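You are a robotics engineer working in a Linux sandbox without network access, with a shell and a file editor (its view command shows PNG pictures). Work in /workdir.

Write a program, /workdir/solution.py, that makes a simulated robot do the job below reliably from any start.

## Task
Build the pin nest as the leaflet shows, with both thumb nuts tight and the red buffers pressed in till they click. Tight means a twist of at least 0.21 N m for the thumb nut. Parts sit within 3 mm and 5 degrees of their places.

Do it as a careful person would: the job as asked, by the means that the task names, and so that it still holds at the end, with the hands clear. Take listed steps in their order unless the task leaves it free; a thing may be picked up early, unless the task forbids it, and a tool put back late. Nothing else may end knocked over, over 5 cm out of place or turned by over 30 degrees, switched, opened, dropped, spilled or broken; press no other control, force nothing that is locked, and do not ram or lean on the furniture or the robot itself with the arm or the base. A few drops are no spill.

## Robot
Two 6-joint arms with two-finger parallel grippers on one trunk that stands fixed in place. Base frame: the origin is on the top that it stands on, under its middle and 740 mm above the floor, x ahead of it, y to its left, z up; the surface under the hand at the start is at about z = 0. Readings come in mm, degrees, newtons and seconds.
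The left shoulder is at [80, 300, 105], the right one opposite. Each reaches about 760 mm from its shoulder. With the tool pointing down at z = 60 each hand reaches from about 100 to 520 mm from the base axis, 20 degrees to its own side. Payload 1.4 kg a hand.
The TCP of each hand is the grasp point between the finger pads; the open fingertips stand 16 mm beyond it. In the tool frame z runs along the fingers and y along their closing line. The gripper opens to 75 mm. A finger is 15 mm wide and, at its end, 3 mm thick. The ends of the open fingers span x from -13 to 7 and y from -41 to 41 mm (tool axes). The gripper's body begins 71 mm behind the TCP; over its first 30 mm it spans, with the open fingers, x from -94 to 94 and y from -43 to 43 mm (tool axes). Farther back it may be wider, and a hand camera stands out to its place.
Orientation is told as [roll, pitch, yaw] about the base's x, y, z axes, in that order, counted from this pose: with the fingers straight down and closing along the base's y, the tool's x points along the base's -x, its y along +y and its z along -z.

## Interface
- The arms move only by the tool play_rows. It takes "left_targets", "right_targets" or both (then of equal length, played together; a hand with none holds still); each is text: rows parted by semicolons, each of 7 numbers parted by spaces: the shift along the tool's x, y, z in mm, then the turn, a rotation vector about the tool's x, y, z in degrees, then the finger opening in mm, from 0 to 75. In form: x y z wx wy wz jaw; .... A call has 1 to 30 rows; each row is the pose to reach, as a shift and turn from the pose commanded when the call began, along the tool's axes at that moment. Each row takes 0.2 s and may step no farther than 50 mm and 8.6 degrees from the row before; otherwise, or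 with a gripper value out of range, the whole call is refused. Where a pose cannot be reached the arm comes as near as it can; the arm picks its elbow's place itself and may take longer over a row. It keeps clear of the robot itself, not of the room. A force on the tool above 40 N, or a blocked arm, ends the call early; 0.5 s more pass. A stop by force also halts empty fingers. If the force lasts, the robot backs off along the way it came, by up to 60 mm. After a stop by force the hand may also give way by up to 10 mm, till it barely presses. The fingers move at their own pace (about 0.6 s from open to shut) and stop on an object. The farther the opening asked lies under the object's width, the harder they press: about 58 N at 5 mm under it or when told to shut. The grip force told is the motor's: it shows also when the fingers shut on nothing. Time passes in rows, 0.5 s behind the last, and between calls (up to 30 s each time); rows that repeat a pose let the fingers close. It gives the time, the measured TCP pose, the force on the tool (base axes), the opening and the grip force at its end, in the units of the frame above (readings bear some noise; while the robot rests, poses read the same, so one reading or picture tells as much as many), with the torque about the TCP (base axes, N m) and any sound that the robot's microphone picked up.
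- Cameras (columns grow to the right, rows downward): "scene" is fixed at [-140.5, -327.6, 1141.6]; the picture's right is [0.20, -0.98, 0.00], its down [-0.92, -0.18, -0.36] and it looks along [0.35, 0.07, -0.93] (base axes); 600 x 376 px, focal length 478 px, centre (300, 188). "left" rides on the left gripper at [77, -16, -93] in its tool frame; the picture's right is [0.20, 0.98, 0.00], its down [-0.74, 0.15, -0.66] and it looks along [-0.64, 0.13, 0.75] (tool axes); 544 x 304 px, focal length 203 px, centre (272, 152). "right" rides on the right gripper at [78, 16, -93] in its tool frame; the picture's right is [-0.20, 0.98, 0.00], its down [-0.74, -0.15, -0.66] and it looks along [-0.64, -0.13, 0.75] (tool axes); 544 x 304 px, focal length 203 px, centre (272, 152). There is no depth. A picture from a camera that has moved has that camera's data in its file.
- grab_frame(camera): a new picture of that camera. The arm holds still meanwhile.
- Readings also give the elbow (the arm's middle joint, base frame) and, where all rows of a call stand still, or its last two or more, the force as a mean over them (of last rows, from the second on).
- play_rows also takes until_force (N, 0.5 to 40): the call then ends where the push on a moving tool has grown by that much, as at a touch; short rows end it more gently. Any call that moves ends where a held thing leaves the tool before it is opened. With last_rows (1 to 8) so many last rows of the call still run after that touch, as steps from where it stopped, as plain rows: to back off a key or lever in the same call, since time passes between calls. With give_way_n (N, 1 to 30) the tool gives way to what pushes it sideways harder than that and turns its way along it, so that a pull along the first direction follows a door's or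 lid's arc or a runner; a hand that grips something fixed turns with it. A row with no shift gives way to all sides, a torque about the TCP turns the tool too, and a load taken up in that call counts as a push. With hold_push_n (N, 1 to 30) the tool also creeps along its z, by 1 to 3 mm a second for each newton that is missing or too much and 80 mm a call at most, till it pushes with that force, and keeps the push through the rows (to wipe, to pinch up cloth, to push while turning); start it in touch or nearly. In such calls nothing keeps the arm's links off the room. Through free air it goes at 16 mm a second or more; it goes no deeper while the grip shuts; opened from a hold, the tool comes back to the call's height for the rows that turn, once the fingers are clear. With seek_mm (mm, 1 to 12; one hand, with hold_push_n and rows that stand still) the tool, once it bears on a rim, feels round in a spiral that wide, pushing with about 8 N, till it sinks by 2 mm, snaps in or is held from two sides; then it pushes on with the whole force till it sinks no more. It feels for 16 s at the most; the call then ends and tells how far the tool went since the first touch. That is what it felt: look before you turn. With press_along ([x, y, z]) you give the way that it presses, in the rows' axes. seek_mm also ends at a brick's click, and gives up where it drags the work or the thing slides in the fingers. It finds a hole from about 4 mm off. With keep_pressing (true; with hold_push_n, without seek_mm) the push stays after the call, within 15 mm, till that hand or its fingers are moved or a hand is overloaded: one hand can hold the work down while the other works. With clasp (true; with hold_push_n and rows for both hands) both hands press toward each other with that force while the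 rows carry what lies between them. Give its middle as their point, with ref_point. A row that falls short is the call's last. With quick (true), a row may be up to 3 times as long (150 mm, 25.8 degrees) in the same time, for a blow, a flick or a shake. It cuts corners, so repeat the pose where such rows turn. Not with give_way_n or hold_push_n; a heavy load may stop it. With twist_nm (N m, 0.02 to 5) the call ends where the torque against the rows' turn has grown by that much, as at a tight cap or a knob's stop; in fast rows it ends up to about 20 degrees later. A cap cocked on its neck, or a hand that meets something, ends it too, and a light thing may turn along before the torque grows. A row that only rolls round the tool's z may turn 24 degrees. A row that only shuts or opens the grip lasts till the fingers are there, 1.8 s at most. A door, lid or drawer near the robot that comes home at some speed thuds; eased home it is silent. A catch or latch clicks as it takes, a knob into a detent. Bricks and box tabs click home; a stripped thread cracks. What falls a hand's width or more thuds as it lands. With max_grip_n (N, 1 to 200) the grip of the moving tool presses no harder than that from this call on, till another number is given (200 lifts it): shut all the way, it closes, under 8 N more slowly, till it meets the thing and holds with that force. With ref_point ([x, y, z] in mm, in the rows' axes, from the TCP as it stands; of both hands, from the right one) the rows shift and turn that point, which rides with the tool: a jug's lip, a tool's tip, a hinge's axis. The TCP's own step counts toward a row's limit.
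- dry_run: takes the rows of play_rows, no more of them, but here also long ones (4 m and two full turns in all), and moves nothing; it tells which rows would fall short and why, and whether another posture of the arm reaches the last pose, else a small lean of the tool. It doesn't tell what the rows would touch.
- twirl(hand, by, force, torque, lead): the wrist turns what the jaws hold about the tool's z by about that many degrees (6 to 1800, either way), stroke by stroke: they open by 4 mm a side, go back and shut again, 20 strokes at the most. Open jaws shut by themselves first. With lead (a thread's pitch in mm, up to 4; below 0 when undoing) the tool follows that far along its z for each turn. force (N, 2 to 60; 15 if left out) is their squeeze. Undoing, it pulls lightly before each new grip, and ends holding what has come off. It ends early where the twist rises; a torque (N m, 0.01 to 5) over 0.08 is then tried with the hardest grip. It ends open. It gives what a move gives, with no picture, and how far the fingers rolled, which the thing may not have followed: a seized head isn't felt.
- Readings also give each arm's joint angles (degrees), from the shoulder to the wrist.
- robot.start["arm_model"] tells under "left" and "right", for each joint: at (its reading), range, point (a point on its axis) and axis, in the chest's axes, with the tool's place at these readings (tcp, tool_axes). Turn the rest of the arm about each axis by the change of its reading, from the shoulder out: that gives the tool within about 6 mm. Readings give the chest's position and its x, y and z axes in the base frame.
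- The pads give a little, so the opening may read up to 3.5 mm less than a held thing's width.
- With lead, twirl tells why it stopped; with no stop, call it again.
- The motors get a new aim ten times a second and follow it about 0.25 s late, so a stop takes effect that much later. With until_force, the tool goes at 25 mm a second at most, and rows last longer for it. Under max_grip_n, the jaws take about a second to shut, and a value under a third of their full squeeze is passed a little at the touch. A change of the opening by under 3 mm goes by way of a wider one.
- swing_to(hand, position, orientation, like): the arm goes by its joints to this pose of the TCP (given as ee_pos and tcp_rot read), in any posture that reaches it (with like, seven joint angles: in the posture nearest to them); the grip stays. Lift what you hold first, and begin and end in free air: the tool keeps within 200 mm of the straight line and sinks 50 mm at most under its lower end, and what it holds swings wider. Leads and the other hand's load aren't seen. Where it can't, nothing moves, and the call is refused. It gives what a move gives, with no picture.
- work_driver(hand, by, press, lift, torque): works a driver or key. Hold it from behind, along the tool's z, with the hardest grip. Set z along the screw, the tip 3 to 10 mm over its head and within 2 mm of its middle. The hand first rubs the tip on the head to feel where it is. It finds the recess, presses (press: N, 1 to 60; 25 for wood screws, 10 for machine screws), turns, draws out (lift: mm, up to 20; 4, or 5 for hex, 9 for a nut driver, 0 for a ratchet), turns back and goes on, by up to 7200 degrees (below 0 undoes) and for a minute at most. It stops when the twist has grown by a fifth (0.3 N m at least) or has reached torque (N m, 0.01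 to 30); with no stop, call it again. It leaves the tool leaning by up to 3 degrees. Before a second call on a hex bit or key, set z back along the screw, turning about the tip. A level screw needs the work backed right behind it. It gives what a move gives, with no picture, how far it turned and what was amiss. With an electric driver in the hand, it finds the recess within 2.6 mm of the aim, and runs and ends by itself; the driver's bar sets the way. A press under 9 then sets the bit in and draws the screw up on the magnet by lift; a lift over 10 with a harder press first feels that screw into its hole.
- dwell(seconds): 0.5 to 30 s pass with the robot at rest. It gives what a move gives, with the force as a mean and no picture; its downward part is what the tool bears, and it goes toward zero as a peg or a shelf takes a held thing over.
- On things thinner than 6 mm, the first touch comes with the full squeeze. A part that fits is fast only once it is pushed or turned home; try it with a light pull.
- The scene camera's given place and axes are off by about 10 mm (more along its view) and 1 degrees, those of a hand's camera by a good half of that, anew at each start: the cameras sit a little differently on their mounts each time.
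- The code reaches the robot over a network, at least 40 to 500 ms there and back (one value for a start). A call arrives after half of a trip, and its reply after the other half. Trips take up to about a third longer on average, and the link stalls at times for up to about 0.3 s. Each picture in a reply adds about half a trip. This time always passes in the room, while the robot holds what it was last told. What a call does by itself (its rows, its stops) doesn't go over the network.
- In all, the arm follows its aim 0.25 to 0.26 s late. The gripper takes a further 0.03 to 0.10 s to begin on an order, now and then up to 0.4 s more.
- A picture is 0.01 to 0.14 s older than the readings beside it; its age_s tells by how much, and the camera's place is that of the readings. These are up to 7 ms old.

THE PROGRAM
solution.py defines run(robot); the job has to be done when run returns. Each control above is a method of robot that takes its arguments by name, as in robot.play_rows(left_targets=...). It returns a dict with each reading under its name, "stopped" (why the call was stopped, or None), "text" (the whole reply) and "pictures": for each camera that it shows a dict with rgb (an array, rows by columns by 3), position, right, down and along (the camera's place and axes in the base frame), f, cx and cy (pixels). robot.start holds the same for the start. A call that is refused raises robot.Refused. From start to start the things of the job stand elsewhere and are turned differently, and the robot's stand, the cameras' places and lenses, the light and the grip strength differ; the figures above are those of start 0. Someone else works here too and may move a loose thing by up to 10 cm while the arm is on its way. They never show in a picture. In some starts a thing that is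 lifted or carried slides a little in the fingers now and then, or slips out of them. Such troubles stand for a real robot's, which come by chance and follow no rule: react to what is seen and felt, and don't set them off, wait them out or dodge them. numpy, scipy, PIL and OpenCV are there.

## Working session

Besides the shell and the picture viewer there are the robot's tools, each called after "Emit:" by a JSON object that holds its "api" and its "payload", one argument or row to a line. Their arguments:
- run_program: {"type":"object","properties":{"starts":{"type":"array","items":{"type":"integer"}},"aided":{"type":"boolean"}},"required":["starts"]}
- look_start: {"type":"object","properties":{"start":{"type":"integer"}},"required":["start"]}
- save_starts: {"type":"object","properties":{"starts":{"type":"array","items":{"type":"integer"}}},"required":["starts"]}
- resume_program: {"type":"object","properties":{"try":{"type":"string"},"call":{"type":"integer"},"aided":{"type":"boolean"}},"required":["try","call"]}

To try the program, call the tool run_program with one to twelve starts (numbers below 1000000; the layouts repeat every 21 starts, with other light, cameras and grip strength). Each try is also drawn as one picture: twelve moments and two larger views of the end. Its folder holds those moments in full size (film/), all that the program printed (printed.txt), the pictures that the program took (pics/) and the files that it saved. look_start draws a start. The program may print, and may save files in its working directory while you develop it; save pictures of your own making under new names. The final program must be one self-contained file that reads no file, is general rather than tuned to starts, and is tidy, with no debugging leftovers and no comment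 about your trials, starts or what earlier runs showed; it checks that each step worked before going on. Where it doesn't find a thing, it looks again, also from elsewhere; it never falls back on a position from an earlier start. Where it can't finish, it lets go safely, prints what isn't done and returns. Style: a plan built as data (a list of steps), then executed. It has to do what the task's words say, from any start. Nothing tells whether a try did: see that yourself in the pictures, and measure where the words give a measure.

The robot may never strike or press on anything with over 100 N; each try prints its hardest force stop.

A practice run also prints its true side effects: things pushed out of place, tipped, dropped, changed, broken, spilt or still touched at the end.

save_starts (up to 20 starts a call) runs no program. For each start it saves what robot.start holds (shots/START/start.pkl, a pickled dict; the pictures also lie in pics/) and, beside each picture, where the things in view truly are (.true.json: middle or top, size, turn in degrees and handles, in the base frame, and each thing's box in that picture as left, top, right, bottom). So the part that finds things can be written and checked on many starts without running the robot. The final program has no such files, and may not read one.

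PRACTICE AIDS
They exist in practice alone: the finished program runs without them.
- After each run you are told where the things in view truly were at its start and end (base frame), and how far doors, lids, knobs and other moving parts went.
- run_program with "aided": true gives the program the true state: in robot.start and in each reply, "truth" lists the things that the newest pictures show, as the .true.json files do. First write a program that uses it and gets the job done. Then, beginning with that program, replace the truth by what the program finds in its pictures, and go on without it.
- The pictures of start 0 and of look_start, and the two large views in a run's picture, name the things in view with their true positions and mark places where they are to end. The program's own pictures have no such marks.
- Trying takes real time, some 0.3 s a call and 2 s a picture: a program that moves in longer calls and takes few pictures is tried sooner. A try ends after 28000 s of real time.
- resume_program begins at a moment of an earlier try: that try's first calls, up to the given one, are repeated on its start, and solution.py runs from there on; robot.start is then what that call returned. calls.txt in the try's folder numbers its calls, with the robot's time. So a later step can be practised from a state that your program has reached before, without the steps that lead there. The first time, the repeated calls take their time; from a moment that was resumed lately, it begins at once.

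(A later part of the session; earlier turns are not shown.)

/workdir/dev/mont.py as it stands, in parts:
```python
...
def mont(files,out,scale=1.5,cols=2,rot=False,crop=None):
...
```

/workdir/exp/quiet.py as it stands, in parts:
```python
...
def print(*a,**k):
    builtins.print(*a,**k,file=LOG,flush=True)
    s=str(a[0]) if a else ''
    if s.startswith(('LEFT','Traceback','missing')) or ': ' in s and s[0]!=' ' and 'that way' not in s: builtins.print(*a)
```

View /workdir/runs/048_start210/film.png

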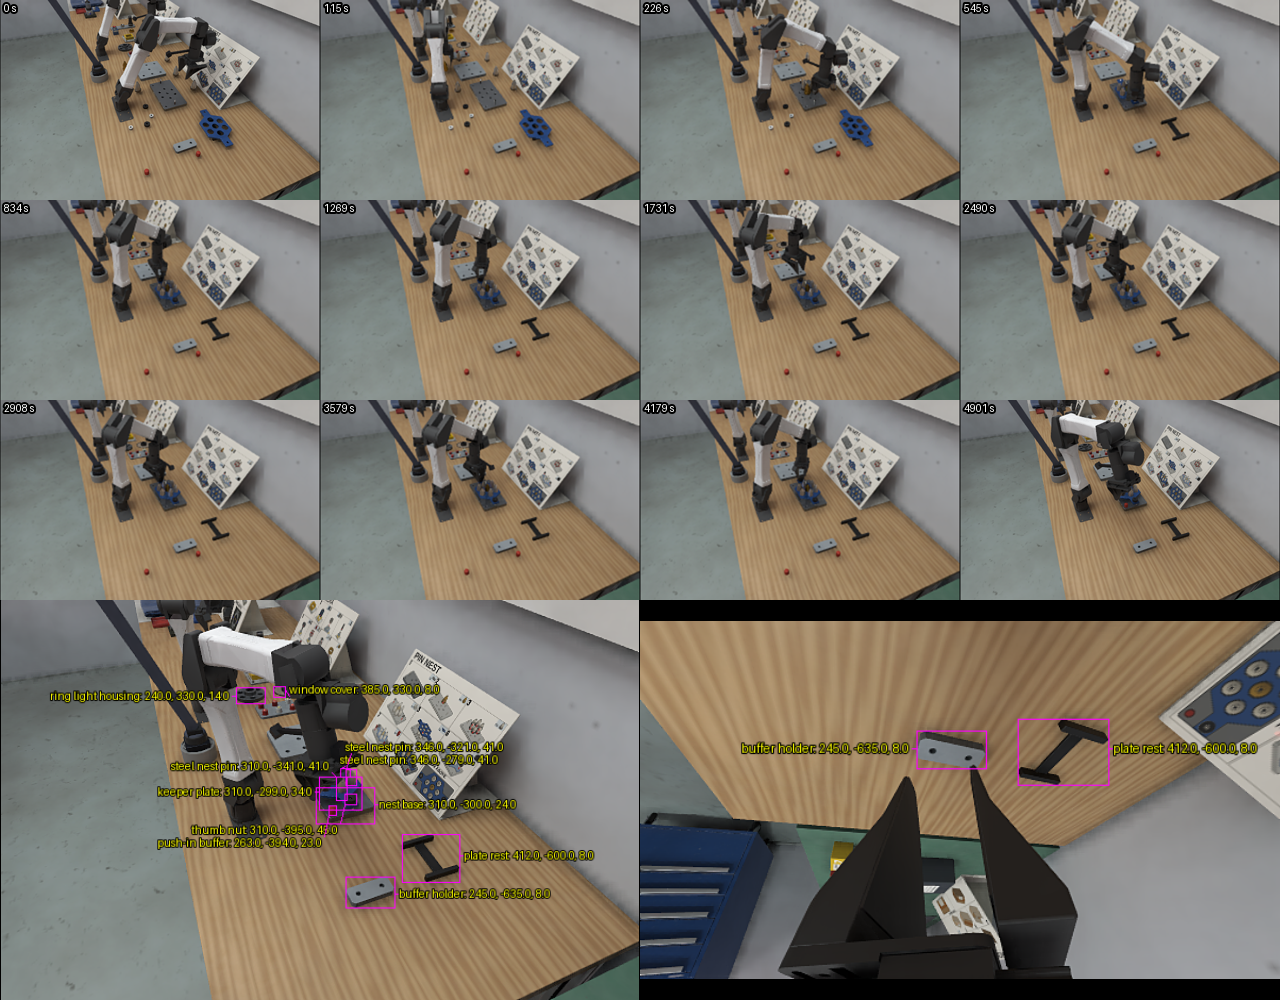

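```bash
cd /workdir && R=runs/048_start210; head -3 $R/calls.txt; ls $R/pics | head -4; awk 'NR>=470 && NR<=720' $R/calls.txt | awk '{printf "%s|", $0} NR%6==0{print ""}' | cut -c1-200 | head -45; ls $R/pics | grep png | wc -l; tail -130 $R/calls.txt | awk '{printf "%s|", $0} NR%6==0{print ""}' | cut -c1-200
```

```text
1 3.2 s play_rows
2 6.2 s play_rows
3 10.9 s play_rows
000_left.json
000_left.png
000_right.json
000_right.png
470 795.5 s play_rows|471 797.4 s play_rows|472 797.5 s grab_frame|473 803.0 s play_rows|474 806.3 s play_rows|475 806.4 s grab_frame|
476 812.1 s play_rows|477 815.4 s play_rows|478 815.5 s grab_frame|479 821.1 s play_rows|480 824.3 s play_rows|481 824.5 s grab_frame|
482 826.6 s play_rows|483 827.9 s play_rows|484 829.0 s play_rows|485 830.0 s play_rows|486 831.1 s play_rows|487 832.1 s play_rows|
488 833.2 s play_rows|489 834.2 s play_rows|490 835.3 s play_rows|491 836.3 s play_rows|492 837.3 s play_rows|493 838.4 s play_rows|
494 839.4 s play_rows|495 840.5 s play_rows|496 841.5 s play_rows|497 842.5 s play_rows|498 843.6 s play_rows|499 844.4 s swing_to|
500 845.8 s play_rows|501 847.4 s play_rows|502 847.5 s grab_frame|503 853.1 s play_rows|504 856.3 s play_rows|505 856.5 s grab_frame|
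506 862.6 s play_rows|507 865.9 s play_rows|508 866.0 s grab_frame|509 872.1 s play_rows|510 875.4 s play_rows|511 875.5 s grab_frame|
512 877.5 s play_rows|513 878.8 s play_rows|514 879.9 s play_rows|515 880.9 s play_rows|516 881.9 s play_rows|517 883.1 s play_rows|
518 884.1 s play_rows|519 885.1 s play_rows|520 886.2 s play_rows|521 887.2 s play_rows|522 888.2 s play_rows|523 889.3 s play_rows|
524 890.3 s play_rows|525 891.5 s play_rows|526 892.6 s play_rows|527 893.6 s play_rows|528 894.7 s play_rows|529 895.5 s swing_to|
530 896.9 s play_rows|531 898.5 s play_rows|532 898.6 s grab_frame|533 903.7 s play_rows|534 906.9 s play_rows|535 907.1 s grab_frame|
536 912.8 s play_rows|537 916.0 s play_rows|538 916.2 s grab_frame|539 921.9 s play_rows|540 925.2 s play_rows|541 925.3 s grab_frame|
542 927.3 s play_rows|543 928.6 s play_rows|544 929.6 s play_rows|545 930.7 s play_rows|546 931.7 s play_rows|547 932.8 s play_rows|
548 933.8 s play_rows|549 934.8 s play_rows|550 935.9 s play_rows|551 936.9 s play_rows|552 937.9 s play_rows|553 939.0 s play_rows|
554 940.0 s play_rows|555 941.0 s play_rows|556 942.3 s play_rows|557 943.3 s play_rows|558 944.4 s play_rows|559 945.2 s swing_to|
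560 946.5 s play_rows|561 948.4 s play_rows|562 948.5 s grab_frame|563 954.4 s play_rows|564 957.6 s play_rows|565 957.8 s grab_frame|
566 963.4 s play_rows|567 966.6 s play_rows|568 966.7 s grab_frame|569 972.5 s play_rows|570 975.8 s play_rows|571 975.9 s grab_frame|
572 977.9 s play_rows|573 979.2 s play_rows|574 980.2 s play_rows|575 981.2 s play_rows|576 982.3 s play_rows|577 983.3 s play_rows|
578 984.4 s play_rows|579 985.4 s play_rows|580 986.4 s play_rows|581 987.5 s play_rows|582 988.5 s play_rows|583 989.5 s play_rows|
584 990.6 s play_rows|585 991.6 s play_rows|586 992.8 s play_rows|587 993.8 s play_rows|588 994.8 s play_rows|589 995.7 s swing_to|
590 997.0 s play_rows|591 998.9 s play_rows|592 999.0 s grab_frame|593 1000.2 s play_rows|594 1002.2 s play_rows|595 1002.5 s dry_run|
596 1005.7 s play_rows|597 1006.7 s play_rows|598 1006.9 s grab_frame|599 1007.1 s dry_run|600 1010.1 s play_rows|601 1011.0 s play_rows|
602 1011.1 s grab_frame|603 1011.3 s dry_run|604 1016.4 s play_rows|605 1017.2 s play_rows|606 1017.3 s grab_frame|607 1017.9 s dry_run|
608 1022.3 s play_rows|609 1022.5 s grab_frame|610 1024.2 s play_rows|611 1024.4 s grab_frame|612 1025.7 s play_rows|613 1027.0 s play_rows|
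614 1028.8 s play_rows|615 1030.4 s play_rows|616 1031.2 s swing_to|617 1032.3 s play_rows|618 1034.3 s play_rows|619 1034.6 s dry_run|
620 1038.0 s play_rows|621 1039.1 s play_rows|622 1039.2 s grab_frame|623 1039.5 s dry_run|624 1042.5 s play_rows|625 1043.4 s play_rows|
626 1043.6 s grab_frame|627 1043.8 s dry_run|628 1048.9 s play_rows|629 1049.8 s play_rows|630 1049.9 s grab_frame|631 1050.5 s dry_run|
632 1056.7 s play_rows|633 1056.9 s grab_frame|634 1058.6 s play_rows|635 1058.7 s grab_frame|636 1060.1 s play_rows|637 1061.3 s play_rows|
638 1063.0 s play_rows|639 1064.5 s play_rows|640 1064.7 s grab_frame|641 1065.0 s grab_frame|642 1066.4 s play_rows|643 1075.9 s play_rows|
644 1079.1 s play_rows|645 1079.3 s grab_frame|646 1085.3 s play_rows|647 1088.5 s play_rows|648 1088.7 s grab_frame|649 1094.8 s play_rows|
650 1098.0 s play_rows|651 1098.2 s grab_frame|652 1100.1 s play_rows|653 1101.4 s play_rows|654 1102.5 s play_rows|655 1103.5 s play_rows|
656 1104.5 s play_rows|657 1105.6 s play_rows|658 1106.6 s play_rows|659 1107.7 s play_rows|660 1108.8 s play_rows|661 1109.8 s play_rows|
662 1110.9 s play_rows|663 1111.9 s play_rows|664 1112.9 s play_rows|665 1114.0 s play_rows|666 1115.0 s play_rows|667 1116.0 s play_rows|
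668 1117.1 s play_rows|669 1118.0 s swing_to|670 1118.8 s play_rows|671 1120.7 s play_rows|672 1120.8 s grab_frame|673 1126.5 s play_rows|
674 1129.6 s play_rows|675 1129.7 s grab_frame|676 1134.9 s play_rows|677 1138.1 s play_rows|678 1138.2 s grab_frame|679 1143.8 s play_rows|
680 1147.0 s play_rows|681 1147.2 s grab_frame|682 1149.3 s play_rows|683 1150.7 s play_rows|684 1151.7 s play_rows|685 1152.8 s play_rows|
686 1153.8 s play_rows|687 1154.8 s play_rows|688 1155.9 s play_rows|689 1156.9 s play_rows|690 1157.9 s play_rows|691 1159.0 s play_rows|
692 1160.0 s play_rows|693 1161.0 s play_rows|694 1162.1 s play_rows|695 1163.1 s play_rows|696 1164.2 s play_rows|697 1165.2 s play_rows|
698 1166.2 s play_rows|699 1167.1 s swing_to|700 1167.9 s play_rows|701 1170.6 s play_rows|702 1170.8 s grab_frame|703 1176.8 s play_rows|
704 1179.8 s play_rows|705 1180.0 s grab_frame|706 1185.5 s play_rows|707 1188.7 s play_rows|708 1188.9 s grab_frame|709 1195.0 s play_rows|
710 1198.3 s play_rows|711 1198.4 s grab_frame|712 1200.4 s play_rows|713 1201.7 s play_rows|714 1202.7 s play_rows|715 1203.8 s play_rows|
716 1204.8 s play_rows|717 1205.9 s play_rows|718 1206.9 s play_rows|719 1207.9 s play_rows|720 1209.0 s play_rows|
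527
2878 4701.8 s play_rows|2879 4702.8 s play_rows|2880 4703.8 s play_rows|2881 4704.9 s play_rows|2882 4705.9 s play_rows|2883 4707.0 s play_rows|
2884 4708.0 s play_rows|2885 4709.1 s play_rows|2886 4710.2 s play_rows|2887 4711.2 s play_rows|2888 4712.2 s play_rows|2889 4713.1 s swing_to|
2890 4714.4 s play_rows|2891 4716.2 s play_rows|2892 4716.5 s grab_frame|2893 4722.1 s play_rows|2894 4725.7 s play_rows|2895 4725.8 s grab_frame|
2896 4730.6 s play_rows|2897 4733.9 s play_rows|2898 4734.1 s grab_frame|2899 4739.8 s play_rows|2900 4743.1 s play_rows|2901 4743.2 s grab_frame|
2902 4745.4 s play_rows|2903 4746.7 s play_rows|2904 4747.8 s play_rows|2905 4748.8 s play_rows|2906 4749.8 s play_rows|2907 4751.1 s play_rows|
2908 4752.1 s play_rows|2909 4753.1 s play_rows|2910 4754.3 s play_rows|2911 4755.4 s play_rows|2912 4756.4 s play_rows|2913 4757.5 s play_rows|
2914 4758.5 s play_rows|2915 4759.5 s play_rows|2916 4760.6 s play_rows|2917 4761.6 s play_rows|2918 4762.6 s play_rows|2919 4763.5 s swing_to|
2920 4764.8 s play_rows|2921 4766.7 s play_rows|2922 4766.8 s grab_frame|2923 4767.9 s play_rows|2924 4770.0 s play_rows|2925 4770.2 s dry_run|
2926 4774.0 s play_rows|2927 4775.1 s play_rows|2928 4775.2 s grab_frame|2929 4775.4 s dry_run|2930 4778.5 s play_rows|2931 4779.3 s play_rows|
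2932 4779.5 s grab_frame|2933 4779.7 s dry_run|2934 4784.8 s play_rows|2935 4785.6 s play_rows|2936 4785.8 s grab_frame|2937 4786.3 s dry_run|
2938 4792.2 s play_rows|2939 4792.4 s grab_frame|2940 4794.6 s play_rows|2941 4794.7 s grab_frame|2942 4796.1 s play_rows|2943 4797.4 s play_rows|
2944 4799.2 s play_rows|2945 4800.3 s play_rows|2946 4800.4 s grab_frame|2947 4800.7 s grab_frame|2948 4802.2 s play_rows|2949 4807.5 s play_rows|
2950 4808.3 s swing_to|2951 4808.5 s grab_frame|2952 4809.9 s play_rows|2953 4811.0 s play_rows|2954 4812.0 s play_rows|2955 4812.9 s swing_to|
2956 4814.2 s play_rows|2957 4815.2 s play_rows|2958 4817.3 s play_rows|2959 4820.0 s dry_run|2960 4825.8 s play_rows|2961 4825.9 s grab_frame|
2962 4827.7 s play_rows|2963 4827.8 s grab_frame|2964 4829.4 s play_rows|2965 4830.6 s play_rows|2966 4832.5 s play_rows|2967 4833.5 s play_rows|
2968 4833.6 s grab_frame|2969 4836.4 s dry_run|2970 4840.7 s play_rows|2971 4840.8 s grab_frame|2972 4843.4 s play_rows|2973 4844.9 s play_rows|
2974 4845.0 s grab_frame|2975 4846.3 s play_rows|2976 4850.1 s play_rows|2977 4850.3 s grab_frame|2978 4852.6 s play_rows|2979 4853.5 s swing_to|
2980 4854.5 s play_rows|2981 4856.4 s play_rows|2982 4856.5 s grab_frame|2983 4858.6 s dry_run|2984 4862.7 s play_rows|2985 4862.8 s grab_frame|
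2986 4864.5 s play_rows|2987 4866.0 s play_rows|2988 4866.1 s grab_frame|2989 4867.7 s play_rows|2990 4869.5 s play_rows|2991 4870.9 s play_rows|
2992 4871.0 s grab_frame|2993 4876.4 s dry_run|2994 4882.3 s play_rows|2995 4882.4 s grab_frame|2996 4885.0 s play_rows|2997 4885.1 s grab_frame|
2998 4886.5 s play_rows|2999 4887.7 s play_rows|3000 4891.8 s play_rows|3001 4891.9 s grab_frame|3002 4893.5 s play_rows|3003 4895.5 s play_rows|
3004 4895.6 s grab_frame|3005 4896.8 s play_rows|3006 4898.2 s play_rows|3007 4900.7 s play_rows|
```

```bash
cd /workdir && R=runs/048_start210; ls $R/pics | grep png | awk '{printf "%s ", $0}' | cut -c1-2400; echo; awk 'NR>=330 && NR<=470' $R/calls.txt | awk '{printf "%s|", $0} NR%7==0{print ""}' | sed 's/play_rows/p/g;s/grab_frame/G/g'; cat dev/mont.py
```

```text
000_left.png 000_right.png 000_scene.png 005_left.png 008_left.png 010_left.png 012_left.png 015_left.png 018_left.png 020_left.png 023_left.png 025_left.png 028_left.png 030_left.png 032_left.png 036_right.png 039_right.png 041_right.png 044_right.png 046_right.png 049_right.png 051_right.png 054_right.png 056_right.png 059_right.png 061_right.png 064_right.png 070_right.png 073_right.png 077_right.png 081_right.png 085_right.png 088_right.png 093_right.png 097_right.png 099_right.png 1008_right.png 1012_right.png 1015_right.png 1018_right.png 1039_right.png 103_right.png 1042_right.png 1045_right.png 1048_right.png 1070_right.png 1073_right.png 1076_right.png 1079_right.png 107_right.png 109_right.png 1100_right.png 1103_right.png 1106_right.png 1109_right.png 1116_right.png 1120_right.png 1124_right.png 1127_right.png 1129_right.png 1134_right.png 1135_right.png 1139_right.png 1142_right.png 1145_right.png 114_right.png 1166_right.png 1170_right.png 1173_right.png 1176_right.png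 1197_right.png 119_right.png 1200_right.png 1203_right.png 1206_right.png 1227_right.png 122_right.png 1231_right.png 1234_right.png 1237_right.png 124_right.png 1258_right.png 1261_right.png 1264_right.png 1267_right.png 1288_right.png 1292_right.png 1295_right.png 1298_right.png 1319_right.png 131_right.png 1325_right.png 1329_right.png 1333_right.png 1336_right.png 1338_right.png 1343_right.png 1344_right.png 1348_right.png 134_right.png 1351_right.png 1354_right.png 1376_right.png 1379_right.png 137_right.png 1382_right.png 1385_right.png 1406_right.png 1409_right.png 140_right.png 1412_right.png 1415_right.png 1437_right.png 1440_right.png 1443_right.png 1446_right.png 145_right.png 1467_right.png 1470_right.png 1473_right.png 1476_right.png 148_right.png 1497_right.png 1500_right.png 1504_right.png 1507_right.png 150_right.png 1528_right.png 1534_right.png 1538_right.png 1542_right.png 1545_right.png 1547_right.png 1552_right.png 1553_right.png 1557_right.png 155_right.png 1560_right.png 1563_right.png 1584_right.png 1588_right.png 158_right.png 1591_right.png 1594_right.png 160_right.png 1615_right.png 1618_right.png 1621_right.png 1624_right.png 1645_right.png 1648_right.png 1651_right.png 1654_right.png 1676_right.png 1679_right.png 167_right.png 1682_right.png 1685_right.png 1706_right.png 1709_right.png 1712_right.png 1715_right.png 172_right.png 1736_right.png 1742_rig

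330 540.9 s G|331 544.8 s p|332 548.1 s p|333 552.1 s p|334 555.4 s p|335 559.2 s p|336 562.7 s p|
337 562.8 s G|338 567.0 s p|339 570.2 s p|340 574.3 s p|341 577.5 s p|342 581.7 s p|343 584.7 s p|
344 584.8 s G|345 588.8 s p|346 592.2 s p|347 596.2 s p|348 599.5 s p|349 603.3 s p|350 606.5 s p|
351 606.7 s G|352 613.2 s p|353 616.5 s p|354 616.6 s G|355 620.7 s p|356 621.5 s swing_to|357 621.7 s G|
358 623.1 s p|359 624.2 s p|360 625.2 s p|361 626.3 s p|362 627.3 s p|363 628.2 s swing_to|364 629.5 s p|
365 630.5 s p|366 632.4 s p|367 633.4 s dry_run|368 635.8 s p|369 636.0 s G|370 637.7 s p|371 637.9 s G|
372 639.4 s p|373 640.6 s p|374 640.8 s G|375 645.2 s dry_run|376 647.7 s p|377 648.5 s swing_to|378 649.6 s p|
379 650.8 s p|380 651.0 s dry_run|381 652.6 s p|382 653.9 s p|383 654.0 s G|384 654.2 s dry_run|385 657.3 s p|
386 658.1 s p|387 658.2 s G|388 658.5 s dry_run|389 663.5 s p|390 664.4 s p|391 664.5 s G|392 665.3 s dry_run|
393 667.8 s p|394 667.9 s G|395 669.6 s p|396 669.8 s G|397 671.3 s p|398 673.1 s p|399 674.2 s p|
400 674.3 s G|401 675.8 s dry_run|402 682.4 s p|403 683.7 s p|404 683.8 s G|405 685.6 s p|406 685.7 s G|
407 687.0 s p|408 688.3 s p|409 692.3 s p|410 692.5 s G|411 692.7 s G|412 694.2 s p|413 701.8 s p|
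414 705.1 s p|415 705.3 s G|416 711.1 s p|417 714.3 s p|418 714.5 s G|419 720.0 s p|420 723.3 s p|
421 723.4 s G|422 725.8 s p|423 727.1 s p|424 728.2 s p|425 729.2 s p|426 730.2 s p|427 731.2 s p|
428 732.3 s p|429 733.4 s p|430 734.4 s p|431 735.4 s p|432 736.5 s p|433 737.5 s p|434 738.5 s p|
435 739.6 s p|436 740.7 s p|437 741.7 s p|438 742.8 s p|439 743.6 s swing_to|440 745.0 s p|441 746.6 s p|
442 746.9 s G|443 752.2 s p|444 755.4 s p|445 755.5 s G|446 761.6 s p|447 764.8 s p|448 764.9 s G|
449 770.9 s p|450 774.1 s p|451 774.3 s G|452 776.2 s p|453 777.5 s p|454 778.6 s p|455 779.6 s p|
456 780.6 s p|457 781.7 s p|458 782.7 s p|459 783.9 s p|460 785.0 s p|461 786.1 s p|462 787.1 s p|
463 788.1 s p|464 789.2 s p|465 790.2 s p|466 791.3 s p|467 792.3 s p|468 793.4 s p|469 794.2 s swing_to|
470 795.5 s p|import sys,cv2,numpy as np,os
def mont(files,out,scale=1.5,cols=2,rot=False,crop=None):
    ims=[]
    for f in files:
        im=cv2.imread(f) if isinstance(f,str) else f
        if crop: im=im[crop[1]:crop[3],crop[0]:crop[2]]
        if rot: im=im[::-1,::-1]
        im=cv2.resize(im,None,fx=scale,fy=scale,interpolation=cv2.INTER_CUBIC)
        if isinstance(f,str): cv2.putText(im,os.path.basename(f)[:-4],(3,14),0,0.5,(255,0,255),1)
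        ims.append(im)
    h=max(i.shape[0] for i in ims); w=max(i.shape[1] for i in ims)
    ims=[cv2.copyMakeBorder(i,0,h-i.shape[0],0,w-i.shape[1],0) for i in ims]
    while len(ims)%cols: ims.append(ims[0]*0)
    cv2.imwrite(out,np.vstack([np.hstack(ims[i:i+cols]) for i in range(0,len(ims),cols)]))
if __name__=='__main__':
    a=sys.argv[1:]
    mont(a[2:],'/workdir/v/a.png',float(a[0]),int(a[1]))
```

```bash
cd /workdir && R=runs/048_start210/pics; python3 - <<'E'
import sys; sys.path.insert(0,'dev')
from mont import mont
R='runs/048_start210/pics/'
n=[357,374,383,394,396,400,404,410,415,421,442,592,2901,2922,2941,2951]
import os
f=[R+'%03d_right.png'%k for k in n]
print([os.path.exists(x) for x in f])
mont([x for x in f if os.path.exists(x)],'v/a.png',1.6,4,crop=(170,30,400,200))
E
```

```text
[False, False, False, False, False, True, False, False, True, True, False, False, False, False, False, False]
```

View /workdir/v/a.png

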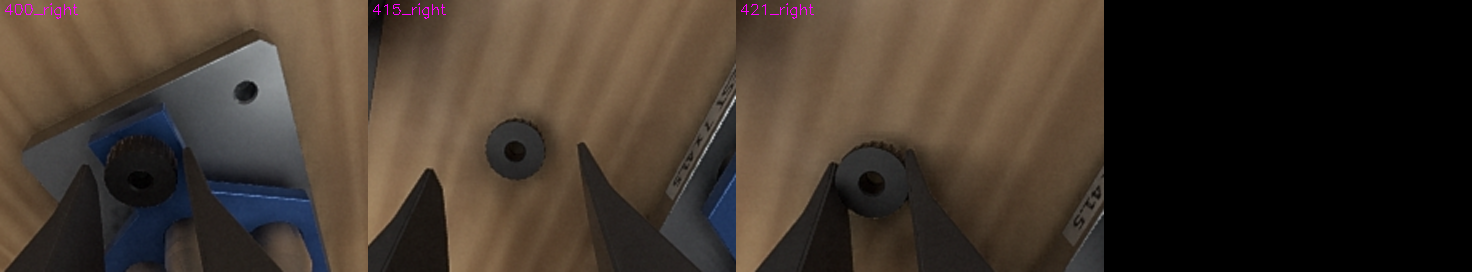

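```bash
cd /workdir && cat > dev/pc.py <<'E'
import sys,os,glob; sys.path.insert(0,'/workdir/dev')
from mont import mont
def table(run):
    g=[int(l.split()[0]) for l in open(run+'/calls.txt') if 'grab_frame' in l]
    p=sorted([f for f in glob.glob(run+'/pics/*.png') if not os.path.basename(f).startswith('000_')],key=lambda f:int(os.path.basename(f).split('_')[0]))
    return dict(zip(g,p)),len(g),len(p)
if __name__=='__main__':
    t,a,b=table(sys.argv[1]); print(a,b)
    f=[t[min(t,key=lambda k:abs(k-int(n)))] for n in sys.argv[2:]]
    print(f)
    mont(f,'/workdir/v/a.png',1.6,4,crop=(170,30,400,200))
E
python3 dev/pc.py runs/048_start210 357 374 383 394 396 400 404 410 415 421 442 592 2901 2922 2941 2951
```

```text
524 524
['runs/048_start210/pics/403_right.png', 'runs/048_start210/pics/421_right.png', 'runs/048_start210/pics/430_right.png', 'runs/048_start210/pics/441_right.png', 'runs/048_start210/pics/443_right.png', 'runs/048_start210/pics/448_right.png', 'runs/048_start210/pics/452_right.png', 'runs/048_start210/pics/458_right.png', 'runs/048_start210/pics/463_right.png', 'runs/048_start210/pics/470_right.png', 'runs/048_start210/pics/491_right.png', 'runs/048_start210/pics/647_right.png', 'runs/048_start210/pics/2986_right.png', 'runs/048_start210/pics/3007_right.png', 'runs/048_start210/pics/3026_right.png', 'runs/048_start210/pics/3036_right.png']
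```

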